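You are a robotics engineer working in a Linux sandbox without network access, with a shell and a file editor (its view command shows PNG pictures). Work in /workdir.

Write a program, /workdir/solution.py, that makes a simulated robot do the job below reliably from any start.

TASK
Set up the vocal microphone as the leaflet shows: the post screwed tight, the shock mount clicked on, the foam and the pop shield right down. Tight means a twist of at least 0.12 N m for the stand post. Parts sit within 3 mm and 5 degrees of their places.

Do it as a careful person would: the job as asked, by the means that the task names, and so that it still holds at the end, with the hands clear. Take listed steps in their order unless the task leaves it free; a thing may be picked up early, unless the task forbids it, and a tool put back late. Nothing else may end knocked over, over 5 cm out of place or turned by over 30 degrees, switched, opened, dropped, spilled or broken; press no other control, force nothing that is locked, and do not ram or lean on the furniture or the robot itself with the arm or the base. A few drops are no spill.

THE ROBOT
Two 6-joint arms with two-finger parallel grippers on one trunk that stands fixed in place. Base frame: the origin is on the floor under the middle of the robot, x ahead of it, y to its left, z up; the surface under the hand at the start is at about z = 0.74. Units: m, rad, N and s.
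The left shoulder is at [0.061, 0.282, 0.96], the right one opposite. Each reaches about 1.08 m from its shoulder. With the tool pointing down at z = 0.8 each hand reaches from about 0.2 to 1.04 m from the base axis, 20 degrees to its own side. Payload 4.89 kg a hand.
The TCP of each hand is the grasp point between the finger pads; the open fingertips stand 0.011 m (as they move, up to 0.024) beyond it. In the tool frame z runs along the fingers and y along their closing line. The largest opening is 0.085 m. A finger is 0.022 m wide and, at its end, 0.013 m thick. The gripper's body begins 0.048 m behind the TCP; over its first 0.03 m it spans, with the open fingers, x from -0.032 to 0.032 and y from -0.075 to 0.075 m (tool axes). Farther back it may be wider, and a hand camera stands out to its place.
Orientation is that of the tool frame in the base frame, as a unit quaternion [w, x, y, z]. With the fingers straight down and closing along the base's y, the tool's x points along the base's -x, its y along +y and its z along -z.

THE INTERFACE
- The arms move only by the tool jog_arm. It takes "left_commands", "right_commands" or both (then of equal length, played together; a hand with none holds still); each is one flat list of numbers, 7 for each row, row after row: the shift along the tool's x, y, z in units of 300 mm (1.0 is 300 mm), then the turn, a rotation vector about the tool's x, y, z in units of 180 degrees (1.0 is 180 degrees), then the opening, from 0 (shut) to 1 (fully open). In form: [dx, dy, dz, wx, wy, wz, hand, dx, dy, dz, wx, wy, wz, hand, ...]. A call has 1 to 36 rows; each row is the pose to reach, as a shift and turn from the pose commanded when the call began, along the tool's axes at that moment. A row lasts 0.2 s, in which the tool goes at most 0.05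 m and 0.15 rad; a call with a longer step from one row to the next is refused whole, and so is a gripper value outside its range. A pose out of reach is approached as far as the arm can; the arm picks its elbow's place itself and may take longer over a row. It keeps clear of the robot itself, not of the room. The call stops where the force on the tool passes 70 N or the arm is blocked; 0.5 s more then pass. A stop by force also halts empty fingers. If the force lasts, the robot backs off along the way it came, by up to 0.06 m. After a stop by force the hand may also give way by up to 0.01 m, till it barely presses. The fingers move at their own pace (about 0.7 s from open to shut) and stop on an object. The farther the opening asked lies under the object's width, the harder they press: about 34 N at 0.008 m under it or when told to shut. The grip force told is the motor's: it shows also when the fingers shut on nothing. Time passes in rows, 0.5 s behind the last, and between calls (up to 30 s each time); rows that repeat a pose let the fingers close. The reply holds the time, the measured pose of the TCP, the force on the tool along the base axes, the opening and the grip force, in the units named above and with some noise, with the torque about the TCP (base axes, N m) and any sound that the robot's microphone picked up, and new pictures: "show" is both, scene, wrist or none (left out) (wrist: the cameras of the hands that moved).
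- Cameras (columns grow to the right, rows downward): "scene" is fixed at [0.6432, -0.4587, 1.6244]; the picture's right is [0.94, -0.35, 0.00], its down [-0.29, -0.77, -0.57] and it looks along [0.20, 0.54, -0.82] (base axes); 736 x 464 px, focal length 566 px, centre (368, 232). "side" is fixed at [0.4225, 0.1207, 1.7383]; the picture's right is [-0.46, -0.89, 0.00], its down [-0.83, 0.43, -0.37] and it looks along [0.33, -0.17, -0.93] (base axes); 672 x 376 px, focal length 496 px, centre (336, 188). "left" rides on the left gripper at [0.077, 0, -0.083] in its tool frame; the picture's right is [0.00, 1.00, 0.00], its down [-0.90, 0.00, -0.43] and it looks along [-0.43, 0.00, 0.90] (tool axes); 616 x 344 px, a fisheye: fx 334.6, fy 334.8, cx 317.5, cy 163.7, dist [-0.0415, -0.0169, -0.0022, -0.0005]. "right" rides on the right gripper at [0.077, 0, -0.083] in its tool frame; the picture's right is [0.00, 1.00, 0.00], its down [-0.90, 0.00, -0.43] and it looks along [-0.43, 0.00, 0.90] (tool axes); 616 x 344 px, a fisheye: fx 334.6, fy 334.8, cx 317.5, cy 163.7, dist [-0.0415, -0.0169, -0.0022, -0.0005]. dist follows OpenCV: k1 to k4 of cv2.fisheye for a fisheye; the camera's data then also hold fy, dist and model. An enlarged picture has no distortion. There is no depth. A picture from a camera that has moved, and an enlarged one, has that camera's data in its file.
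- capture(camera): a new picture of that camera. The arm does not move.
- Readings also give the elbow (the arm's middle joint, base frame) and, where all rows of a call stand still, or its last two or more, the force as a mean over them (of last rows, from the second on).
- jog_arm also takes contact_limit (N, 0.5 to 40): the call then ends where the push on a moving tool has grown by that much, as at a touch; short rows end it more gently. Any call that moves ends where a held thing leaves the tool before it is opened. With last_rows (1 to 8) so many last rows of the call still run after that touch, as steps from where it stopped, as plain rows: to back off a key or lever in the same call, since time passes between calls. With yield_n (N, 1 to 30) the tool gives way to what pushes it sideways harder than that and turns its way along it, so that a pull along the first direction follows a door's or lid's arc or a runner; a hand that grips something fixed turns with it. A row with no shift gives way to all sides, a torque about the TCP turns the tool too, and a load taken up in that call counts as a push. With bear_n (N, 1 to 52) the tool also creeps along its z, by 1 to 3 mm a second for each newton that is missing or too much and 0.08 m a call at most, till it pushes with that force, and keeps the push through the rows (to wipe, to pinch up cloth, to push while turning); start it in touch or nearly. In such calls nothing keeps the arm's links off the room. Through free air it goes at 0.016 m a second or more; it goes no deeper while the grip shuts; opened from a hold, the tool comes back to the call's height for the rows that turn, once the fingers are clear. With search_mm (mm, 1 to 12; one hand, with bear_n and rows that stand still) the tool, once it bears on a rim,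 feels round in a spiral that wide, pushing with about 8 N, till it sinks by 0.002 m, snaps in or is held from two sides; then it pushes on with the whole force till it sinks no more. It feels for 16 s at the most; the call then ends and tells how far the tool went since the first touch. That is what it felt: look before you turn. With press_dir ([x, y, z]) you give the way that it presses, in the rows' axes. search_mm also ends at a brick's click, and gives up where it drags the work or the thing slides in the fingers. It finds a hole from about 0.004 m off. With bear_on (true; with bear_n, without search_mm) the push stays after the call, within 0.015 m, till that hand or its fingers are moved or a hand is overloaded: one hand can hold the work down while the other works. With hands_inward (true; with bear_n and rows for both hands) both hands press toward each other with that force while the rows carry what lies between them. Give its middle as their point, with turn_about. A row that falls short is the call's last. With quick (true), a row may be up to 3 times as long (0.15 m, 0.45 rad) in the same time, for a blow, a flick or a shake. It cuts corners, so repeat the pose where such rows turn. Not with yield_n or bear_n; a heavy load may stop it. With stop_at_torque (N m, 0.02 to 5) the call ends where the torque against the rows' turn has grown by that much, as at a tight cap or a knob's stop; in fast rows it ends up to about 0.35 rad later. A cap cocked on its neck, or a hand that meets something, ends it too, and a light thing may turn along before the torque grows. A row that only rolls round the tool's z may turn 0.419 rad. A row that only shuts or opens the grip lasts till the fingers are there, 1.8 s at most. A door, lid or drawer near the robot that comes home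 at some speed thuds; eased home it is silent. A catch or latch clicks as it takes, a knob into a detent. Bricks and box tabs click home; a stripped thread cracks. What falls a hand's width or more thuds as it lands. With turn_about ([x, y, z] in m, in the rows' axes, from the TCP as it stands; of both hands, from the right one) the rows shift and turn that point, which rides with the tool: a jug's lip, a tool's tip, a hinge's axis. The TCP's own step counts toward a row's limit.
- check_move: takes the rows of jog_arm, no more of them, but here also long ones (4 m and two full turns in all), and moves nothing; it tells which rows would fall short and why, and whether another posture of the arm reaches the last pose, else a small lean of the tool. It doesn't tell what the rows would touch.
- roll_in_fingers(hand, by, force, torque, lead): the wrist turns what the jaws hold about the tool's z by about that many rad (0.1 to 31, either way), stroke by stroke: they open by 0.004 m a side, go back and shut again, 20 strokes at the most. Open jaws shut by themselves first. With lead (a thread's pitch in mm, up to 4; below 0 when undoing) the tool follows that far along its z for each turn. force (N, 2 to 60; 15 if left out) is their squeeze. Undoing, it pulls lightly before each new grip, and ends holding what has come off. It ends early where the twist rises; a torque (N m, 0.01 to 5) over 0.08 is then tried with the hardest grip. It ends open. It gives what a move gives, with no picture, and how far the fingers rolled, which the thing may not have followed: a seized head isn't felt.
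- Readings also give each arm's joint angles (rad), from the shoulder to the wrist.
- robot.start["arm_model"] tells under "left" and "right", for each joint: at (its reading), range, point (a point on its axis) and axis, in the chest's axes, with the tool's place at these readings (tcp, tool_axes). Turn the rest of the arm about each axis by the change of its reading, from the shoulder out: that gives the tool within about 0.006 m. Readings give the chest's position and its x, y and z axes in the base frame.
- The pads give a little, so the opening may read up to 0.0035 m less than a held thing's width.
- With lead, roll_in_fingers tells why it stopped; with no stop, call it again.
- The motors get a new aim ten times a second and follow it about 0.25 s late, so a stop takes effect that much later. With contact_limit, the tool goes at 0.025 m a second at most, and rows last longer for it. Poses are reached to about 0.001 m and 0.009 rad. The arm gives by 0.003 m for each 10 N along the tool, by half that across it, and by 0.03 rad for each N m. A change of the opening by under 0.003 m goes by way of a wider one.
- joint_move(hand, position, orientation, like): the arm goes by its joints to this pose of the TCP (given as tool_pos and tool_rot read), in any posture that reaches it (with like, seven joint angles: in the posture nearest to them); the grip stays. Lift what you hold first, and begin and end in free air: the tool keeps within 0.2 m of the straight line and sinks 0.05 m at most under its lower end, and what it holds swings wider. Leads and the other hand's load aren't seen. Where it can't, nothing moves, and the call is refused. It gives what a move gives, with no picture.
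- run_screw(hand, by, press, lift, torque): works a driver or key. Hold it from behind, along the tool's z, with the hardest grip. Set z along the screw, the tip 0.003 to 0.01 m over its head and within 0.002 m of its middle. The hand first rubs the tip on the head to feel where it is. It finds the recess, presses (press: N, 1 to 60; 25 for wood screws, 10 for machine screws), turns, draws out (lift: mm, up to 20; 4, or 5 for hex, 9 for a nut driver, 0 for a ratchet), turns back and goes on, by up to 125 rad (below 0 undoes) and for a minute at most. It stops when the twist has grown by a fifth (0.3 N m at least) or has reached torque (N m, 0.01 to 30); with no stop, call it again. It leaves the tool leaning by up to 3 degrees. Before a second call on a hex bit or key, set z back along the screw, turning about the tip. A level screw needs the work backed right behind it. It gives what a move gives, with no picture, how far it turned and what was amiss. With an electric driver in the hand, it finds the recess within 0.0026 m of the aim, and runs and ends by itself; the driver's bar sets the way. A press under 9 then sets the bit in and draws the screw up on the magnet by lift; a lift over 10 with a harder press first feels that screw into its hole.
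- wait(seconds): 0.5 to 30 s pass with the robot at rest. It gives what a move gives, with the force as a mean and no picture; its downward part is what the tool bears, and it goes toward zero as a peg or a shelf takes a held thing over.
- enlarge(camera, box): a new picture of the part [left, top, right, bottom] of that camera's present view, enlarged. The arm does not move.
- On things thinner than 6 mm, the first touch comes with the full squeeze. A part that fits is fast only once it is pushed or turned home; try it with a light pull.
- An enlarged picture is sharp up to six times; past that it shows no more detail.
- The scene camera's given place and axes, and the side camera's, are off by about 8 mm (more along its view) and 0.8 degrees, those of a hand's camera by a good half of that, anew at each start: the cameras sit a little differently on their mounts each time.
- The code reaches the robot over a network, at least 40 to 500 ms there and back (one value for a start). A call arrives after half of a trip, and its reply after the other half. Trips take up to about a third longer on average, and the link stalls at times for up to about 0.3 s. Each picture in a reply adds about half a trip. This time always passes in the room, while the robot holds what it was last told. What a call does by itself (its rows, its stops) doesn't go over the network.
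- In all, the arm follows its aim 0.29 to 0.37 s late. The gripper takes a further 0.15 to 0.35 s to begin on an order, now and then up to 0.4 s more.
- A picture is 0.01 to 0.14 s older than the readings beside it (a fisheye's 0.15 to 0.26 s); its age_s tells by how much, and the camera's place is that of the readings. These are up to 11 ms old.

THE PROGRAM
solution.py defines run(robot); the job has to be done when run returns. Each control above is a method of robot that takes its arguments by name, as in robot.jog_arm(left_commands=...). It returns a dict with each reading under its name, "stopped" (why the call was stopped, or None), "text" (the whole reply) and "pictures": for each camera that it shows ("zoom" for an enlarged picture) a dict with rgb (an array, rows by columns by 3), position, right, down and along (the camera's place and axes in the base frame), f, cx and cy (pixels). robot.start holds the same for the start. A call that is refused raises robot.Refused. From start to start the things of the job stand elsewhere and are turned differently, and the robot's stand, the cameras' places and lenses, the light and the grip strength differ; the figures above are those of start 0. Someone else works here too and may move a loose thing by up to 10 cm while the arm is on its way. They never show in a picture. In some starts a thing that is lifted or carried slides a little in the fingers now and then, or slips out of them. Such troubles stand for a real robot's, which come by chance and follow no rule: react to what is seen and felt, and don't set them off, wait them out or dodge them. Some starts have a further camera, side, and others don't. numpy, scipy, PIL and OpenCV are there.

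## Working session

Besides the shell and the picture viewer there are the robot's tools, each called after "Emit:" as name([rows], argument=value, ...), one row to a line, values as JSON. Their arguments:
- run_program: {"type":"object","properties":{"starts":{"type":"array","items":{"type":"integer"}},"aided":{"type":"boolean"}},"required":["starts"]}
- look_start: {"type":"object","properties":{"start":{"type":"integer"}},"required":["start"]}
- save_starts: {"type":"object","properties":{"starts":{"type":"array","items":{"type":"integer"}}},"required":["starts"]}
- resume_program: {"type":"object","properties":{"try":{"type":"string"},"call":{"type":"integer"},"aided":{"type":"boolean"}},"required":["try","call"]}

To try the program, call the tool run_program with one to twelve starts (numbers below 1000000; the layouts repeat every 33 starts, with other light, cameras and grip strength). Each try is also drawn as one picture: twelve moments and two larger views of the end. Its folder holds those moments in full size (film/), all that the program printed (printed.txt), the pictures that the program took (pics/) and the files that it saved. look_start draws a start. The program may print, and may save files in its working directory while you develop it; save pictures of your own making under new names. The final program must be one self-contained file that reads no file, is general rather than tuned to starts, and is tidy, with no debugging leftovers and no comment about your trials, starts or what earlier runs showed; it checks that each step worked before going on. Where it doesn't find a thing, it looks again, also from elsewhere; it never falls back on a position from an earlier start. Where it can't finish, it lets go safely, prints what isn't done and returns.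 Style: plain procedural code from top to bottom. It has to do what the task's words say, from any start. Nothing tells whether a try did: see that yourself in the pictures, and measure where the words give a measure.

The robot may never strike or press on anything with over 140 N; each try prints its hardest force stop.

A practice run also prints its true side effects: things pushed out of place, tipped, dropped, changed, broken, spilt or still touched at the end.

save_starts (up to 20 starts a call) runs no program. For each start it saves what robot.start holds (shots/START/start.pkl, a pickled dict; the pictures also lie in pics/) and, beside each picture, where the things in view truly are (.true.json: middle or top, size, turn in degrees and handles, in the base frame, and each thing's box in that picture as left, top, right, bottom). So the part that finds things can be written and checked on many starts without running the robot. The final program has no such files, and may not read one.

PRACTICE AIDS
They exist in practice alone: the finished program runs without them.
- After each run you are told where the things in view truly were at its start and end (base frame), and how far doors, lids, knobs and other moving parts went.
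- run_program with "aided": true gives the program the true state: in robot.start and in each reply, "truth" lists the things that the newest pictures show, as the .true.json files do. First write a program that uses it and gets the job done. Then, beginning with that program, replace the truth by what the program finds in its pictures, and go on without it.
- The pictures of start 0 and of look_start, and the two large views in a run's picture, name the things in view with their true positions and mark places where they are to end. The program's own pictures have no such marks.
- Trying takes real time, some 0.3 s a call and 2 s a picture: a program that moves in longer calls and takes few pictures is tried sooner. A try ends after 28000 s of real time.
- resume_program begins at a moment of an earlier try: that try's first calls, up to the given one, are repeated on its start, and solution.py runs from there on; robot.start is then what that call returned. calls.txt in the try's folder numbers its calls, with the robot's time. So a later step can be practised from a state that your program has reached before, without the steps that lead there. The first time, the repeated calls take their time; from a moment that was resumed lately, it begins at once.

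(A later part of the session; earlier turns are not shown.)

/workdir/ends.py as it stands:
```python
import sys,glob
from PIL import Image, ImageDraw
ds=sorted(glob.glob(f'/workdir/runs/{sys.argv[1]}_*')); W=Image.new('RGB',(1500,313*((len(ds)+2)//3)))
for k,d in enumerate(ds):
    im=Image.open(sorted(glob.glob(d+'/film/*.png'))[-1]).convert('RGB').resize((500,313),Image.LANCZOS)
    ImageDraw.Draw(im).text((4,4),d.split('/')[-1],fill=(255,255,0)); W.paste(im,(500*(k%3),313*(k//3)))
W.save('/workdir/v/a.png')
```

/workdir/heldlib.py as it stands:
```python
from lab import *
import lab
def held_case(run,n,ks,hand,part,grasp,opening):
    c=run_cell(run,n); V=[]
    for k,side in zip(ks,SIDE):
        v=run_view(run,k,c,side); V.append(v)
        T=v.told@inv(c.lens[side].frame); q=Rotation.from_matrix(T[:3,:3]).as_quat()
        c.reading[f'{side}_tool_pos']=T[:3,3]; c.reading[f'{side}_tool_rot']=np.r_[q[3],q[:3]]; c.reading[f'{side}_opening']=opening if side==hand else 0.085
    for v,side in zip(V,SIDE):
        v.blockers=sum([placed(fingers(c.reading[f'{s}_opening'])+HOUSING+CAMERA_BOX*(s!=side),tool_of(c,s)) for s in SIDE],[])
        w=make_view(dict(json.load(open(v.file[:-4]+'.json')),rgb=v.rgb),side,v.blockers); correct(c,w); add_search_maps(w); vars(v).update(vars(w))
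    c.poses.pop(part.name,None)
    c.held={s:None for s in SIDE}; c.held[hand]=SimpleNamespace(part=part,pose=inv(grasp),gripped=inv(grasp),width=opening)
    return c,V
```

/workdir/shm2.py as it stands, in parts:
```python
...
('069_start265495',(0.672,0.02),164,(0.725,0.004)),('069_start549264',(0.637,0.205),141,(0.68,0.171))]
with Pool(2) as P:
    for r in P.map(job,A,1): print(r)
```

Emit:
run_program(starts=[43094,484385,145221,619920,164752,380314])

```text
start 43094: the program ran to its end; ended at 636 s after 237 calls; force stops 0; side effects: none; picture: runs/075_start43094/film.png
truly, at the start (base frame, m): round stand base middle [0.659, 0.053, 0.769], turned 93.0 degrees; vocal microphone middle [0.891, 0.06, 0.814], turned -172.0 degrees; foam windscreen middle [0.918, -0.101, 0.78], turned -102.0 degrees; pop shield middle [0.85, 0.251, 0.864], turned -90.0 degrees; stand post middle [0.614, -0.098, 0.778], turned -23.0 degrees; shock mount middle [0.701, -0.09, 0.766], turned 143.0 degrees; synthesiser speed knob middle [0.775, -0.309, 0.803], turned to -0.0 degrees (shut -135.0, open 135.0); synthesiser tuning knob middle [0.775, -0.237, 0.803], turned to -0.0 degrees (shut -135.0, open 135.0); desk synthesiser middle [0.723, -0.345, 0.769], turned -90.0 degrees; synthesiser brightness knob middle [0.775, -0.381, 0.803], turned to -0.0 degrees (shut -135.0, open 135.0); synthesiser loudness knob middle [0.775, -0.453, 0.803], turned to -0.0 degrees (shut -135.0, open 135.0); yellow patch plug middle [0.876, -0.293, 0.746], turned -90.0 degrees; purple patch plug middle [0.876, -0.257, 0.746], turned -90.0 degrees; yellow patch plug middle [0.876, -0.327, 0.746], turned -90.0 degrees; purple patch plug middle [0.876, -0.223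, 0.746], turned -90.0 degrees; orange patch plug middle [0.876, -0.363, 0.746], turned -90.0 degrees
truly, at the end (base frame, m): round stand base middle [0.66, 0.053, 0.769], turned 93.0 degrees; vocal microphone middle [0.66, 0.054, 0.92], turned 145.0 degrees; foam windscreen middle [0.66, 0.055, 0.962], turned 7.0 degrees; pop shield middle [0.663, -0.005, 0.88], turned -87.0 degrees; stand post middle [0.66, 0.053, 0.811], turned 77.0 degrees; shock mount middle [0.66, 0.053, 0.859], turned 176.0 degrees
truly, parts that move: synthesiser speed knob turns from -135 (shut) to 135 (open) degrees: -0 at the start, -0 to -0 on the way, -0 at the end; synthesiser tuning knob turns from -135 (shut) to 135 (open) degrees: -0 at the start, -0 to -0 on the way, -0 at the end; synthesiser brightness knob turns from -135 (shut) to 135 (open) degrees: -0 at the start, -0 to -0 on the way, -0 at the end; synthesiser loudness knob turns from -135 (shut) to 135 (open) degrees: -0 at the start, -0 to -0 on the way, -0 at the end
The post is on.
The shock mount is on.
The microphone is on.
The foam is on.
The pop shield is on.

start 484385: the program ran to its end; ended at 720 s after 274 calls; force stops 0; side effects: none; picture: runs/075_start484385/film.png
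truly, at the start (base frame, m): round stand base middle [0.817, -0.013, 0.769], turned -2.0 degrees; vocal microphone middle [0.965, -0.202, 0.797], turned -164.0 degrees; foam windscreen middle [0.778, 0.197, 0.774], turned 15.0 degrees; pop shield middle [0.79, 0.104, 0.864], turned -89.0 degrees; stand post middle [0.69, -0.244, 0.778], turned 30.0 degrees; shock mount middle [0.758, -0.25, 0.766], turned 139.0 degrees; synthesiser tuning knob middle [0.725, -0.387, 0.803], turned to -0.0 degrees (shut -135.0, open 135.0); microphone work board middle [0.731, -0.043, 0.757], turned -89.0 degrees; synthesiser speed knob middle [0.725, -0.459, 0.803], turned to -0.0 degrees (shut -135.0, open 135.0); blue patch plug middle [0.826, -0.303, 0.746], turned -90.0 degrees; blue patch plug middle [0.826, -0.337, 0.746], turned -90.0 degrees; desk synthesiser middle [0.673, -0.495, 0.769], turned -90.0 degrees; purple patch plug middle [0.826, -0.373, 0.746], turned -90.0 degrees; red t-shirt middle [0.687, 0.621, 0.774]; synthesiser brightness knob middle [0.725, -0.531, 0.803], turned to -0.0 degrees (shut -135.0, open 135.0); purple patch plug middle [0.826, -0.407, 0.746], turned -90.0 degrees
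truly, at the end (base frame, m): round stand base middle [0.816, -0.012, 0.769], turned -2.0 degrees; vocal microphone middle [0.816, -0.011, 0.92], turned -161.0 degrees; foam windscreen middle [0.816, -0.011, 0.962], turned 67.0 degrees; pop shield middle [0.761, -0.01, 0.88], turned 179.0 degrees; stand post middle [0.816, -0.012, 0.811], turned 36.0 degrees; shock mount middle [0.816, -0.012, 0.859], turned -87.0 degrees
truly, parts that move: synthesiser tuning knob turns from -135 (shut) to 135 (open) degrees: -0 at the start, -0 to -0 on the way, -0 at the end; synthesiser speed knob turns from -135 (shut) to 135 (open) degrees: -0 at the start, -0 to -0 on the way, -0 at the end; synthesiser brightness knob turns from -135 (shut) to 135 (open) degrees: -0 at the start, -0 to -0 on the way, -0 at the end
The post is on.
The shock mount is on.
Trouble: the microphone has slipped out of the fingers
The microphone is on.
The foam is on.
The pop shield is on.

start 145221: the program ran to its end; ended at 611 s after 246 calls; force stops 0; side effects: none; picture: runs/075_start145221/film.png
truly, at the start (base frame, m): round stand base middle [0.661, 0.185, 0.769], turned -26.0 degrees; vocal microphone middle [0.907, 0.013, 0.814], turned 59.0 degrees; foam windscreen middle [0.874, 0.181, 0.786], turned 107.0 degrees; pop shield middle [0.85, 0.251, 0.864], turned -90.0 degrees; stand post middle [0.597, -0.014, 0.778], turned 126.0 degrees; shock mount middle [0.771, -0.121, 0.763], turned -83.0 degrees; synthesiser tuning knob middle [0.775, -0.237, 0.803], turned to -0.0 degrees (shut -135.0, open 135.0); synthesiser speed knob middle [0.775, -0.309, 0.803], turned to -0.0 degrees (shut -135.0, open 135.0); desk synthesiser middle [0.723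, -0.345, 0.769], turned -90.0 degrees; synthesiser brightness knob middle [0.775, -0.381, 0.803], turned to -0.0 degrees (shut -135.0, open 135.0); red t-shirt middle [0.737, 0.771, 0.774]; synthesiser loudness knob middle [0.775, -0.453, 0.803], turned to -0.0 degrees (shut -135.0, open 135.0); blue patch plug middle [0.876, -0.153, 0.746], turned -90.0 degrees; blue patch plug middle [0.876, -0.187, 0.746], turned -90.0 degrees; purple patch plug middle [0.876, -0.223, 0.746], turned -90.0 degrees; purple patch plug middle [0.876, -0.257, 0.746], turned -90.0 degrees
truly, at the end (base frame, m): round stand base middle [0.661, 0.185, 0.769], turned -27.0 degrees; vocal microphone middle [0.661, 0.185, 0.92], turned 78.0 degrees; foam windscreen middle [0.663, 0.185, 0.962], turned 65.0 degrees; pop shield middle [0.612, 0.21, 0.88], turned -27.0 degrees; stand post middle [0.661, 0.185, 0.811], turned 108.0 degrees; shock mount middle [0.661, 0.185, 0.859], turned 47.0 degrees
truly, parts that move: synthesiser tuning knob turns from -135 (shut) to 135 (open) degrees: -0 at the start, -0 to -0 on the way, -0 at the end; synthesiser speed knob turns from -135 (shut) to 135 (open) degrees: -0 at the start, -0 to -0 on the way, -0 at the end; synthesiser brightness knob turns from -135 (shut) to 135 (open) degrees: -0 at the start, -0 to -0 on the way, -0 at the end; synthesiser loudness knob turns from -135 (shut) to 135 (open) degrees: -0 at the start, -0 to -0 on the way, -0 at the end
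The post is on.
The shock mount is on.
The microphone is on.
The foam is on.
The pop shield is on.

start 619920: the program ran to its end; ended at 631 s after 224 calls; force stops 0; side effects: none; picture: runs/075_start619920/film.png
truly, at the start (base frame, m): round stand base middle [0.767, 0.127, 0.769], turned 104.0 degrees; vocal microphone middle [0.882, -0.071, 0.814], turned -35.0 degrees; foam windscreen middle [0.947, 0.036, 0.786], turned -164.0 degrees; pop shield middle [0.85, 0.251, 0.864], turned -90.0 degrees; stand post middle [0.667, -0.103, 0.778], turned -151.0 degrees; shock mount middle [0.769, -0.046, 0.778], turned -109.0 degrees; synthesiser speed knob middle [0.775, -0.309, 0.803], turned to -0.0 degrees (shut -135.0, open 135.0); synthesiser tuning knob middle [0.775, -0.237, 0.803], turned to -0.0 degrees (shut -135.0, open 135.0); synthesiser brightness knob middle [0.775, -0.381, 0.803], turned to -0.0 degrees (shut -135.0, open 135.0); desk synthesiser middle [0.723, -0.345, 0.769], turned -90.0 degrees; synthesiser loudness knob middle [0.775, -0.453, 0.803], turned to -0.0 degrees (shut -135.0, open 135.0); yellow patch plug middle [0.876, -0.293, 0.746], turned -90.0 degrees; yellow patch plug middle [0.876, -0.327, 0.746], turned -90.0 degrees; purple patch plug middle [0.876, -0.257, 0.746], turned -90.0 degrees; orange patch plug middle [0.876, -0.363, 0.746], turned -90.0 degrees; purple patch plug middle [0.876, -0.223, 0.746], turned -90.0 degrees
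truly, at the end (base frame, m): round stand base middle [0.765, 0.128, 0.769], turned 104.0 degrees; vocal microphone middle [0.765, 0.128, 0.92], turned -21.0 degrees; foam windscreen middle [0.765, 0.128, 0.962], turned -150.0 degrees; pop shield middle [0.779, 0.075, 0.88], turned -76.0 degrees; stand post middle [0.765, 0.128, 0.811], turned -40.0 degrees; shock mount middle [0.765, 0.128, 0.859], turned -95.0 degrees
truly, parts that move: synthesiser speed knob turns from -135 (shut) to 135 (open) degrees: -0 at the start, -0 to -0 on the way, -0 at the end; synthesiser tuning knob turns from -135 (shut) to 135 (open) degrees: -0 at the start, -0 to -0 on the way, -0 at the end; synthesiser brightness knob turns from -135 (shut) to 135 (open) degrees: -0 at the start, -0 to -0 on the way, -0 at the end; synthesiser loudness knob turns from -135 (shut) to 135 (open) degrees: -0 at the start, -0 to -0 on the way, -0 at the end
The post is on.
The shock mount is on.
The microphone is on.
The foam is on.
The pop shield is on.

start 164752: the program ran to its end; ended at 607 s after 217 calls; force stops 0; side effects: none; picture: runs/075_start164752/film.png
truly, at the start (base frame, m): round stand base middle [0.714, 0.26, 0.769], turned 84.0 degrees; vocal microphone middle [0.949, -0.164, 0.762], turned 178.0 degrees; foam windscreen middle [0.86, 0.02, 0.786], turned 22.0 degrees; pop shield middle [0.85, 0.251, 0.864], turned -90.0 degrees; stand post middle [0.66, -0.112, 0.778], turned -96.0 degrees; shock mount middle [0.818, -0.07, 0.778], turned 82.0 degrees; microphone work board middle [0.79, 0.105, 0.757], turned -90.0 degrees; synthesiser tuning knob middle [0.775, -0.237, 0.803], turned to -0.0 degrees (shut -135.0, open 135.0);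 synthesiser speed knob middle [0.775, -0.309, 0.803], turned to -0.0 degrees (shut -135.0, open 135.0); desk synthesiser middle [0.723, -0.345, 0.769], turned -90.0 degrees; synthesiser brightness knob middle [0.775, -0.381, 0.803], turned to -0.0 degrees (shut -135.0, open 135.0)
truly, at the end (base frame, m): round stand base middle [0.715, 0.261, 0.769], turned 83.0 degrees; vocal microphone middle [0.715, 0.261, 0.92], turned 14.0 degrees; foam windscreen middle [0.714, 0.261, 0.962], turned 46.0 degrees; pop shield middle [0.708, 0.206, 0.88], turned -96.0 degrees; stand post middle [0.715, 0.261, 0.811], turned -4.0 degrees; shock mount middle [0.715, 0.261, 0.859], turned 106.0 degrees
truly, parts that move: synthesiser tuning knob turns from -135 (shut) to 135 (open) degrees: -0 at the start, -0 to -0 on the way, -0 at the end; synthesiser speed knob turns from -135 (shut) to 135 (open) degrees: -0 at the start, -0 to -0 on the way, -0 at the end; synthesiser brightness knob turns from -135 (shut) to 135 (open) degrees: -0 at the start, -0 to -0 on the way, -0 at the end; synthesiser loudness knob turns from -135 (shut) to 135 (open) degrees: -0 at the start, -0 to -0 on the way, -0 at the end
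The post is on.
The shock mount is on.
The microphone is on.
The foam is on.
The pop shield is on.

start 380314: the program ran to its end; ended at 675 s after 252 calls; force stops 0; side effects: none; picture: runs/075_start380314/film.png
truly, at the start (base frame, m): round stand base middle [0.667, 0.084, 0.769], turned 176.0 degrees; vocal microphone middle [0.967, -0.122, 0.795], turned 17.0 degrees; foam windscreen middle [0.839, -0.084, 0.786], turned -71.0 degrees; pop shield middle [0.797, 0.16, 0.864], turned -91.0 degrees; stand post middle [0.62, -0.222, 0.778], turned -60.0 degrees; shock mount middle [0.688, -0.127, 0.778], turned -55.0 degrees; synthesiser tuning knob middle [0.725, -0.337, 0.803], turned to -0.0 degrees (shut -135.0, open 135.0); synthesiser speed knob middle [0.725, -0.409, 0.803], turned to -0.0 degrees (shut -135.0, open 135.0); desk synthesiser middle [0.673, -0.445, 0.769], turned -90.0 degrees; synthesiser brightness knob middle [0.725, -0.481, 0.803], turned to -0.0 degrees (shut -135.0, open 135.0); blue patch plug middle [0.826, -0.253, 0.746], turned -90.0 degrees; blue patch plug middle [0.826, -0.287, 0.746], turned -90.0 degrees; purple patch plug middle [0.826, -0.323, 0.746], turned -90.0 degrees; purple patch plug middle [0.826, -0.357, 0.746], turned -90.0 degrees; yellow patch plug middle [0.826, -0.393, 0.746], turned -90.0 degrees; microphone work board middle [0.733, 0.014, 0.757], turned -91.0 degrees
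truly, at the end (base frame, m): round stand base middle [0.665, 0.085, 0.769], turned 176.0 degrees; vocal microphone middle [0.665, 0.084, 0.92], turned 31.0 degrees; foam windscreen middle [0.664, 0.085, 0.962], turned -37.0 degrees; pop shield middle [0.722, 0.08, 0.88], turned 175.0 degrees; stand post middle [0.665, 0.085, 0.811], turned 32.0 degrees; shock mount middle [0.665, 0.085, 0.859], turned 22.0 degrees
truly, parts that move: synthesiser tuning knob turns from -135 (shut) to 135 (open) degrees: -0 at the start, -0 to -0 on the way, -0 at the end; synthesiser speed knob turns from -135 (shut) to 135 (open) degrees: -0 at the start, -0 to -0 on the way, -0 at the end; synthesiser brightness knob turns from -135 (shut) to 135 (open) degrees: -0 at the start, -0 to -0 on the way, -0 at the end; synthesiser loudness knob turns from -135 (shut) to 135 (open) degrees: -0 at the start, -0 to -0 on the way, -0 at the end
The post is on.
The shock mount is on.
The microphone is on.
Trouble: the foam is no longer where it was
The foam is on.
The pop shield is on.
```

```bash
cd /workdir && python - <<'E'
import re
s=open('shm2.py').read()
i=s.index('A=[('); j=s.index('with Pool')
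A="""A=[('074_start73299',(0.688,0.084),12,(0.635,0.072)),('075_start43094',(0.66,0.053),93,(0.663,-0.005)),('075_start484385',(0.816,-0.012),-2,(0.761,-0.01)),('075_start145221',(0.661,0.185),-27,(0.612,0.21)),
('075_start619920',(0.765,0.128),104,(0.779,0.075)),('075_start164752',(0.715,0.261),83,(0.708,0.206)),('075_start380314',(0.665,0.085),176,(0.722,0.08))]
"""
open('shm2.py','w').write(s[:i]+A+s[j:])
E
python shm2.py 2>&1 | grep -o -E '0[0-9]{2}_start.*'; python ends.py 075
```

```text
074_start73299 foot [ 0.1  -0.12 -0.05] lean [0.94 0.  ] middle [ 1.93 -0.12] share 0.86 true [ 2.7 -0.7]
075_start43094 foot [ 0.19  0.37 -0.05] lean [-0.76 -0.16] middle [-1.29  0.05] share 0.89 true [-1.1  0. ]
075_start484385 foot [-0.06 -0.29 -0.34] lean [0.73 0.06] middle [ 1.38 -0.18] share 0.88 true [2.  0.1]
075_start145221 foot [-0.23 -0.47 -0.21] lean [ 0.7  -0.03] middle [ 1.13 -0.52] share 0.84 true [2. 0.]
075_start619920 foot [ 0.71 -0.12 -0.16] lean [0.77 0.06] middle [ 2.21 -0.01] share 0.91 true [ 2.2 -0.8]
075_start164752 foot [0.74 0.32 0.4 ] lean [ 0.44 -0.07] middle [1.59 0.2 ] share 0.88 true [1.6 0.2]
075_start380314 foot [-1.84 -1.15 -0.38] lean [0.46 0.08] middle [-0.95 -1.  ] share 0.83 true [-0.2  1. ]
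```

View /workdir/v/a.png

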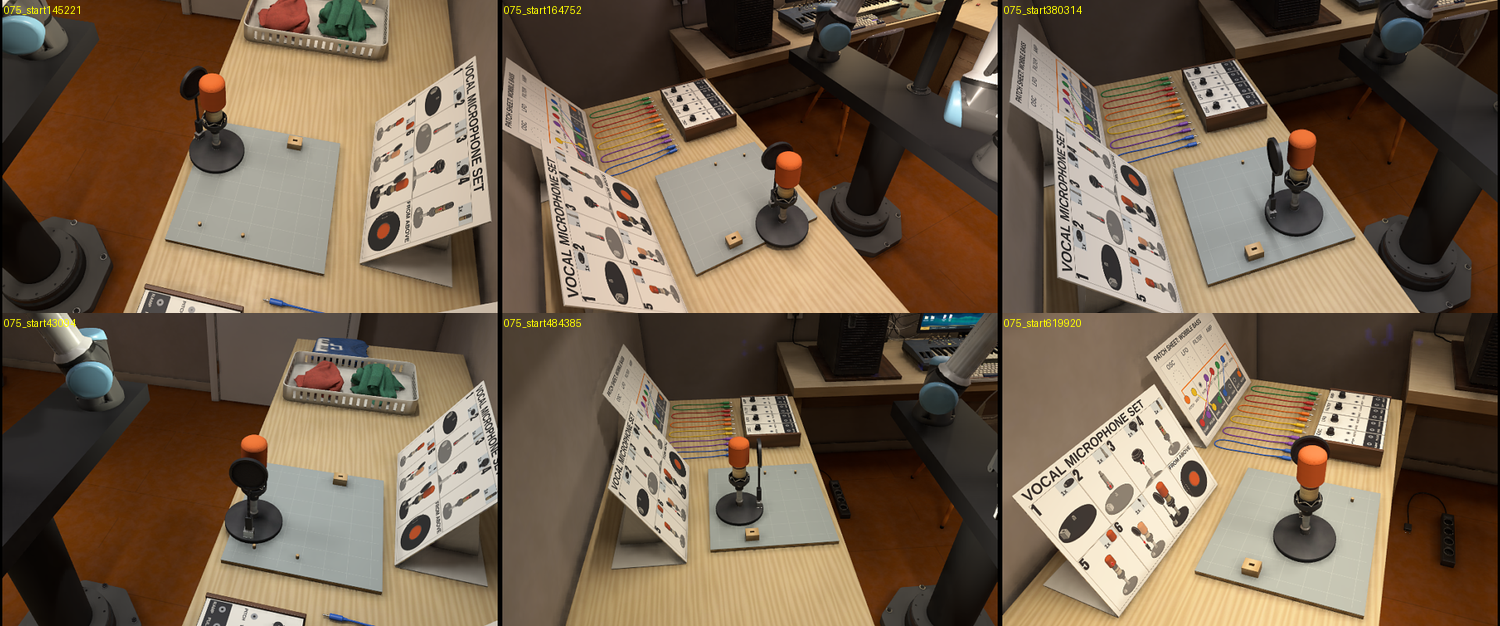

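Emit:
run_program(starts=[948717,702311,852667,905699,963196,317558])

```text
start 948717: the program ran to its end; ended at 883 s after 331 calls; force stops 0; side effects: none; picture: runs/076_start948717/film.png
truly, at the start (base frame, m): round stand base middle [0.661, 0.019, 0.769], turned 12.0 degrees; vocal microphone middle [0.89, -0.209, 0.762], turned 3.0 degrees; foam windscreen middle [0.868, 0.301, 0.768], turned 171.0 degrees; pop shield middle [0.8, 0.201, 0.864], turned -90.0 degrees; stand post middle [0.604, -0.14, 0.778], turned -29.0 degrees; shock mount middle [0.778, -0.17, 0.766], turned -79.0 degrees; synthesiser tuning knob middle [0.725, -0.287, 0.803], turned to -0.0 degrees (shut -135.0, open 135.0); synthesiser speed knob middle [0.725, -0.359, 0.803], turned to -0.0 degrees (shut -135.0, open 135.0); microphone work board middle [0.74, 0.055, 0.757], turned -90.0 degrees; desk synthesiser middle [0.673, -0.395, 0.769], turned -90.0 degrees; synthesiser brightness knob middle [0.725, -0.431, 0.803], turned to -0.0 degrees (shut -135.0, open 135.0); blue patch plug middle [0.837, -0.217, 0.747], turned -85.0 degrees; purple patch plug middle [0.826, -0.273, 0.746], turned -93.0 degrees; blue patch plug middle [0.836, -0.241, 0.746], turned -91.0 degrees; purple patch plug middle [0.826, -0.307, 0.746], turned -90.0 degrees; yellow patch plug middle [0.826, -0.343, 0.746], turned -90.0 degrees
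truly, at the end (base frame, m): round stand base middle [0.662, 0.02, 0.769], turned 12.0 degrees; vocal microphone middle [0.662, 0.019, 0.92], turned 61.0 degrees; foam windscreen middle [0.661, 0.019, 0.962], turned 110.0 degrees; pop shield middle [0.608, 0.009, 0.88], turned -168.0 degrees; stand post middle [0.662, 0.02, 0.811], turned 79.0 degrees; shock mount middle [0.662, 0.02, 0.859], turned -142.0 degrees
truly, parts that move: synthesiser tuning knob turns from -135 (shut) to 135 (open) degrees: -0 at the start, -0 to -0 on the way, -0 at the end; synthesiser speed knob turns from -135 (shut) to 135 (open) degrees: -0 at the start, -0 to -0 on the way, -0 at the end; synthesiser brightness knob turns from -135 (shut) to 135 (open) degrees: -0 at the start, -0 to -0 on the way, -0 at the end; synthesiser loudness knob turns from -135 (shut) to 135 (open) degrees: -0 at the start, -0 to -0 on the way, -0 at the end
The post is on.
The shock mount is on.
Trouble: the microphone has slipped out of the fingers
The microphone is on.
The foam is on.
The pop shield is on.

start 702311: the program ran to its end; ended at 599 s after 213 calls; force stops 0; side effects: none; picture: runs/076_start702311/film.png
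truly, at the start (base frame, m): round stand base middle [0.694, 0.067, 0.769], turned 178.0 degrees; vocal microphone middle [0.896, 0.029, 0.814], turned 115.0 degrees; foam windscreen middle [0.899, 0.134, 0.786], turned -111.0 degrees; pop shield middle [0.845, 0.232, 0.864], turned -90.0 degrees; stand post middle [0.594, 0.017, 0.778], turned 158.0 degrees; shock mount middle [0.762, -0.117, 0.766], turned -101.0 degrees; synthesiser tuning knob middle [0.775, -0.237, 0.803], turned to -0.0 degrees (shut -135.0, open 135.0); synthesiser speed knob middle [0.775, -0.309, 0.803], turned to -0.0 degrees (shut -135.0, open 135.0); desk synthesiser middle [0.723, -0.345, 0.769], turned -90.0 degrees; synthesiser brightness knob middle [0.775, -0.381, 0.803], turned to -0.0 degrees (shut -135.0, open 135.0); microphone work board middle [0.785, 0.085, 0.757], turned -90.0 degrees; blue patch plug middle [0.876, -0.153, 0.746], turned -90.0 degrees
truly, at the end (base frame, m): round stand base middle [0.695, 0.067, 0.769], turned 178.0 degrees; vocal microphone middle [0.696, 0.067, 0.92], turned 105.0 degrees; foam windscreen middle [0.695, 0.067, 0.962], turned -156.0 degrees; pop shield middle [0.754, 0.065, 0.88], turned 178.0 degrees; stand post middle [0.695, 0.067, 0.811], turned 164.0 degrees; shock mount middle [0.695, 0.067, 0.859], turned -163.0 degrees
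truly, parts that move: synthesiser tuning knob turns from -135 (shut) to 135 (open) degrees: -0 at the start, -0 to -0 on the way, -0 at the end; synthesiser speed knob turns from -135 (shut) to 135 (open) degrees: -0 at the start, -0 to -0 on the way, -0 at the end; synthesiser brightness knob turns from -135 (shut) to 135 (open) degrees: -0 at the start, -0 to -0 on the way, -0 at the end; synthesiser loudness knob turns from -135 (shut) to 135 (open) degrees: -0 at the start, -0 to -0 on the way, -0 at the end
The post is on.
The shock mount is on.
The microphone is on.
The foam is on.
The pop shield is on.

start 852667: the program ran to its end; ended at 601 s after 227 calls; force stops 0; side effects: none; picture: runs/076_start852667/film.png
truly, at the start (base frame, m): round stand base middle [0.645, 0.061, 0.769], turned 61.0 degrees; vocal microphone middle [0.892, -0.221, 0.762], turned 2.0 degrees; foam windscreen middle [0.859, 0.094, 0.786], turned 7.0 degrees; pop shield middle [0.8, 0.201, 0.864], turned -90.0 degrees; stand post middle [0.695, -0.167, 0.778], turned -145.0 degrees; shock mount middle [0.774, -0.122, 0.778], turned 0.0 degrees; synthesiser tuning knob middle [0.725, -0.287, 0.803], turned to -0.0 degrees (shut -135.0, open 135.0); synthesiser speed knob middle [0.725, -0.359, 0.803], turned to -0.0 degrees (shut -135.0, open 135.0); desk synthesiser middle [0.673, -0.395, 0.769], turned -90.0 degrees; synthesiser brightness knob middle [0.725, -0.431, 0.803], turned to -0.0 degrees (shut -135.0, open 135.0); microphone work board middle [0.74, 0.055, 0.757], turned -90.0 degrees; blue patch plug middle [0.826, -0.203, 0.746], turned -90.0 degrees; blue patch plug middle [0.826, -0.237, 0.746], turned -90.0 degrees; purple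 patch plug middle [0.826, -0.273, 0.746], turned -93.0 degrees; purple patch plug middle [0.826, -0.307, 0.746], turned -90.0 degrees
truly, at the end (base frame, m): round stand base middle [0.644, 0.061, 0.769], turned 60.0 degrees; vocal microphone middle [0.645, 0.06, 0.92], turned 130.0 degrees; foam windscreen middle [0.646, 0.06, 0.962], turned -22.0 degrees; pop shield middle [0.615, 0.01, 0.88], turned -120.0 degrees; stand post middle [0.644, 0.061, 0.811], turned -139.0 degrees; shock mount middle [0.644, 0.061, 0.859], turned 31.0 degrees
truly, parts that move: synthesiser tuning knob turns from -135 (shut) to 135 (open) degrees: -0 at the start, -0 to -0 on the way, -0 at the end; synthesiser speed knob turns from -135 (shut) to 135 (open) degrees: -0 at the start, -0 to -0 on the way, -0 at the end; synthesiser brightness knob turns from -135 (shut) to 135 (open) degrees: -0 at the start, -0 to -0 on the way, -0 at the end
The post is on.
The shock mount is on.
The microphone is on.
The foam is on.
The pop shield is on.

start 905699: the program ran to its end; ended at 701 s after 241 calls; force stops 0; side effects: none; picture: runs/076_start905699/film.png
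truly, at the start (base frame, m): round stand base middle [0.838, 0.029, 0.769], turned 178.0 degrees; vocal microphone middle [0.959, -0.156, 0.814], turned -34.0 degrees; foam windscreen middle [0.88, -0.209, 0.774], turned 179.0 degrees; pop shield middle [0.894, 0.159, 0.864], turned -91.0 degrees; stand post middle [0.702, -0.215, 0.778], turned -164.0 degrees; shock mount middle [0.785, -0.146, 0.778], turned -55.0 degrees; synthesiser speed knob middle [0.825, -0.409, 0.803], turned to -0.0 degrees (shut -135.0, open 135.0); synthesiser brightness knob middle [0.825, -0.481, 0.803], turned to -0.0 degrees (shut -135.0, open 135.0); desk synthesiser middle [0.773, -0.445, 0.769], turned -90.0 degrees; synthesiser tuning knob middle [0.825, -0.337, 0.803], turned to -0.0 degrees (shut -135.0, open 135.0); synthesiser loudness knob middle [0.825, -0.553, 0.803], turned to -0.0 degrees (shut -135.0, open 135.0); microphone work board middle [0.832, 0.013, 0.757], turned -91.0 degrees; yellow patch plug middle [0.926, -0.427, 0.746], turned -90.0 degrees; orange patch plug middle [0.926, -0.463, 0.746], turned -90.0 degrees; yellow patch plug middle [0.926, -0.393, 0.746], turned -90.0 degrees; orange patch plug middle [0.926, -0.497, 0.746], turned -90.0 degrees
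truly, at the end (base frame, m): round stand base middle [0.837, 0.03, 0.769], turned 178.0 degrees; vocal microphone middle [0.837, 0.03, 0.92], turned -20.0 degrees; foam windscreen middle [0.837, 0.03, 0.962], turned -62.0 degrees; pop shield middle [0.896, 0.027, 0.88], turned 178.0 degrees; stand post middle [0.837, 0.03, 0.811], turned -53.0 degrees; shock mount middle [0.837, 0.03, 0.859], turned 63.0 degrees
truly, parts that move: synthesiser speed knob turns from -135 (shut) to 135 (open) degrees: -0 at the start, -0 to -0 on the way, -0 at the end; synthesiser brightness knob turns from -135 (shut) to 135 (open) degrees: -0 at the start, -0 to -0 on the way, -0 at the end; synthesiser tuning knob turns from -135 (shut) to 135 (open) degrees: -0 at the start, -0 to -0 on the way, -0 at the end; synthesiser loudness knob turns from -135 (shut) to 135 (open) degrees: -0 at the start, -0 to -0 on the way, -0 at the end
The post is on.
The shock mount is on.
The microphone is on.
The foam is on.
The pop shield is on.

start 963196: the program ran to its end; ended at 687 s after 254 calls; force stops 0; side effects: none; picture: runs/076_start963196/film.png
truly, at the start (base frame, m): round stand base middle [0.618, 0.053, 0.769], turned -123.0 degrees; vocal microphone middle [0.829, -0.066, 0.814], turned -173.0 degrees; foam windscreen middle [0.837, 0.048, 0.786], turned -117.0 degrees; pop shield middle [0.8, 0.151, 0.864], turned -90.0 degrees; stand post middle [0.617, -0.201, 0.778], turned 0.0 degrees; shock mount middle [0.693, -0.201, 0.763], turned -158.0 degrees; synthesiser tuning knob middle [0.725, -0.337, 0.803], turned to -0.0 degrees (shut -135.0, open 135.0); synthesiser speed knob middle [0.725, -0.409, 0.803], turned to -0.0 degrees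 (shut -135.0, open 135.0); blue patch plug middle [0.826, -0.253, 0.746], turned -90.0 degrees; blue patch plug middle [0.826, -0.287, 0.746], turned -90.0 degrees; purple patch plug middle [0.826, -0.323, 0.746], turned -90.0 degrees; purple patch plug middle [0.826, -0.357, 0.746], turned -90.0 degrees; synthesiser brightness knob middle [0.725, -0.481, 0.803], turned to -0.0 degrees (shut -135.0, open 135.0); desk synthesiser middle [0.673, -0.445, 0.769], turned -90.0 degrees; yellow patch plug middle [0.826, -0.393, 0.746], turned -90.0 degrees; yellow patch plug middle [0.826, -0.427, 0.746], turned -90.0 degrees
truly, at the end (base frame, m): round stand base middle [0.619, 0.051, 0.769], turned -123.0 degrees; vocal microphone middle [0.618, 0.052, 0.92], turned -175.0 degrees; foam windscreen middle [0.618, 0.052, 0.962], turned -151.0 degrees; pop shield middle [0.649, 0.098, 0.88], turned -123.0 degrees; stand post middle [0.619, 0.051, 0.811], turned 74.0 degrees; shock mount middle [0.619, 0.051, 0.859], turned 13.0 degrees
truly, parts that move: synthesiser tuning knob turns from -135 (shut) to 135 (open) degrees: -0 at the start, -0 to -0 on the way, -0 at the end; synthesiser speed knob turns from -135 (shut) to 135 (open) degrees: -0 at the start, -0 to -0 on the way, -0 at the end; synthesiser brightness knob turns from -135 (shut) to 135 (open) degrees: -0 at the start, -0 to -0 on the way, -0 at the end
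The post is on.
The shock mount is on.
The microphone is on.
The foam is on.
The pop shield is on.

start 317558: the program ran to its end; ended at 604 s after 206 calls; force stops 0; side effects: none; picture: runs/076_start317558/film.png
truly, at the start (base frame, m): round stand base middle [0.607, 0.016, 0.769], turned 113.0 degrees; vocal microphone middle [0.812, -0.167, 0.814], turned 46.0 degrees; foam windscreen middle [0.886, 0.143, 0.786], turned 142.0 degrees; pop shield middle [0.794, 0.138, 0.864], turned -91.0 degrees; stand post middle [0.579, -0.121, 0.79], turned -133.0 degrees; shock mount middle [0.71, -0.21, 0.766], turned -118.0 degrees; synthesiser tuning knob middle [0.725, -0.337, 0.803], turned to -0.0 degrees (shut -135.0, open 135.0); synthesiser speed knob middle [0.725, -0.409, 0.803], turned to -0.0 degrees (shut -135.0, open 135.0); desk synthesiser middle [0.673, -0.445, 0.769], turned -90.0 degrees; synthesiser brightness knob middle [0.725, -0.481, 0.803], turned to -0.0 degrees (shut -135.0, open 135.0); blue patch plug middle [0.826, -0.253, 0.746], turned -90.0 degrees; blue patch plug middle [0.826, -0.287, 0.746], turned -90.0 degrees; purple patch plug middle [0.826, -0.323, 0.746], turned -90.0 degrees; purple patch plug middle [0.826, -0.357, 0.746], turned -90.0 degrees; yellow patch plug middle [0.826, -0.393, 0.746], turned -90.0 degrees; synthesiser loudness knob middle [0.725, -0.553, 0.803], turned to -0.0 degrees (shut -135.0, open 135.0)
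truly, at the end (base frame, m): round stand base middle [0.608, 0.015, 0.769], turned 113.0 degrees; vocal microphone middle [0.609, 0.016, 0.92], turned 54.0 degrees; foam windscreen middle [0.609, 0.017, 0.962], turned -134.0 degrees; pop shield middle [0.63, -0.035, 0.88], turned -67.0 degrees; stand post middle [0.608, 0.015, 0.811], turned -101.0 degrees; shock mount middle [0.608, 0.015, 0.859], turned 175.0 degrees
truly, parts that move: synthesiser tuning knob turns from -135 (shut) to 135 (open) degrees: -0 at the start, -0 to -0 on the way, -0 at the end; synthesiser speed knob turns from -135 (shut) to 135 (open) degrees: -0 at the start, -0 to -0 on the way, -0 at the end; synthesiser brightness knob turns from -135 (shut) to 135 (open) degrees: -0 at the start, -0 to -0 on the way, -0 at the end; synthesiser loudness knob turns from -135 (shut) to 135 (open) degrees: -0 at the start, -0 to -0 on the way, -0 at the end
The post is on.
The shock mount is on.
The microphone is on.
The foam is on.
The pop shield is on.
```

```bash
cd /workdir && md5sum solution.py final_074.py && python - <<'E'
s=open('shm2.py').read()
i=s.index('A=[('); j=s.index('with Pool')
A="""A=[('076_start948717',(0.662,0.02),12,(0.608,0.009)),('076_start702311',(0.695,0.067),178,(0.754,0.065)),('076_start852667',(0.644,0.061),60,(0.615,0.01)),
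('076_start905699',(0.837,0.03),178,(0.896,0.027)),('076_start963196',(0.619,0.051),-123,(0.649,0.098)),('076_start317558',(0.608,0.015),113,(0.63,-0.035))]
"""
open('shm2.py','w').write(s[:i]+A+s[j:])
E
python shm2.py 2>&1 | grep -o -E '0[0-9]{2}_start.*'; python ends.py 076; for d in runs/074_* runs/075_* runs/076_*; do echo "$d: $(grep -v ' is on\.' $d/printed.txt | tr '\n' ';')"; done
```

```text
4b9fdfbf7cf4cfb5346acdb9d280d174  solution.py
4b9fdfbf7cf4cfb5346acdb9d280d174  final_074.py
076_start948717 foot [ 0.33  0.8  -0.41] lean [ 0.7  -0.19] middle [1.7  0.43] share 0.84 true [1.9 0.5]
076_start702311 foot [-0.29  0.36  0.17] lean [-0.74 -0.47] middle [-1.74 -0.55] share 0.85 true [-2.  -0.1]
076_start852667 foot [-0.14 -0.28  0.09] lean [-0.89  0.01] middle [-1.88 -0.27] share 0.79 true [-1.7 -0.4]
076_start905699 foot [-0.13 -0.33 -0.15] lean [-0.92  0.46] middle [-1.93  0.57] share 0.82 true [-2.1  0.9]
076_start963196 foot [ 0.37 -0.17 -0.14] lean [0.71 0.23] middle [1.77 0.28] share 0.84 true [ 1.2 -0.4]
076_start317558 foot [ 1.36 -0.15 -0.43] lean [ 0.74 -0.01] middle [ 2.81 -0.16] share 0.87 true [ 2.4 -0.7]
runs/074_start228955: 
runs/074_start438436: 
runs/074_start520562: 
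runs/074_start666156: Trouble: the shock mount is no longer where it was;
runs/074_start73299: 
runs/074_start876159: 
runs/075_start145221: 
runs/075_start164752: 
runs/075_start380314: Trouble: the foam is no longer where it was;
runs/075_start43094: 
runs/075_start484385: Trouble: the microphone has slipped out of the fingers;
runs/075_start619920: 
runs/076_start317558: 
runs/076_start702311: 
runs/076_start852667: 
runs/076_start905699: 
runs/076_start948717: Trouble: the microphone has slipped out of the fingers;
runs/076_start963196: 
```

View /workdir/v/a.png

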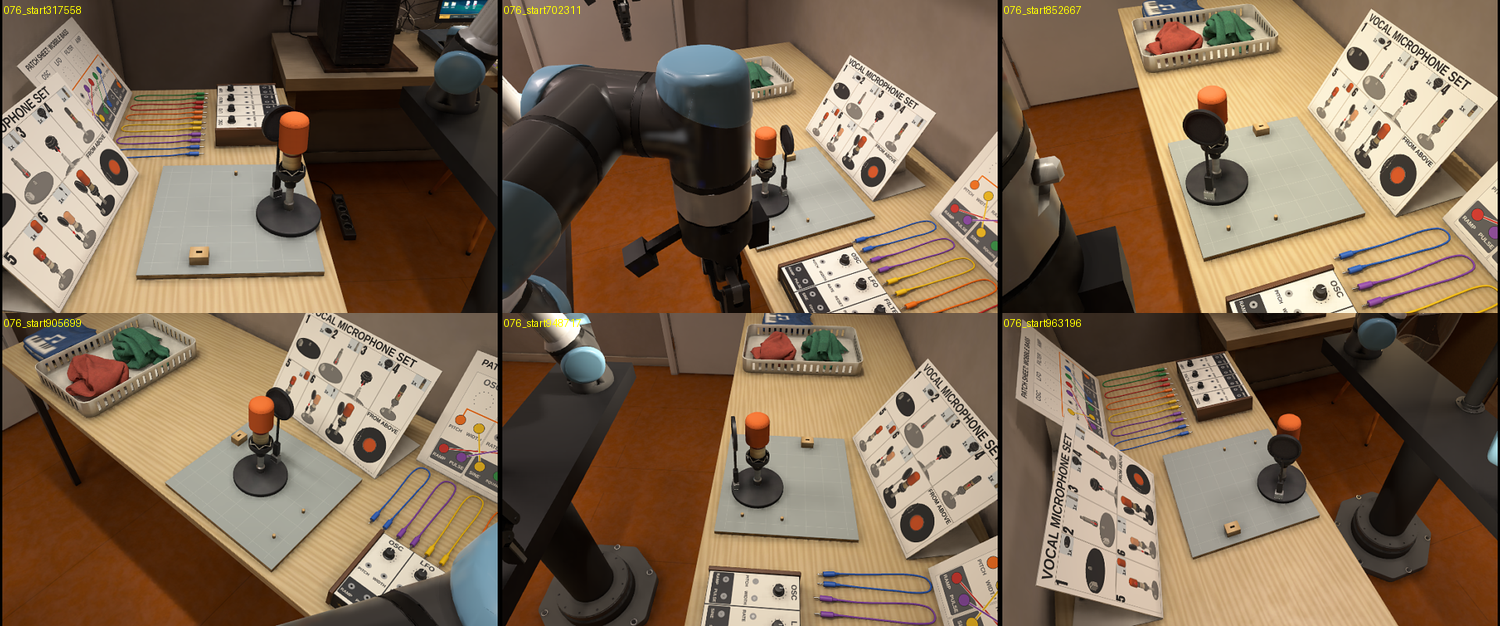

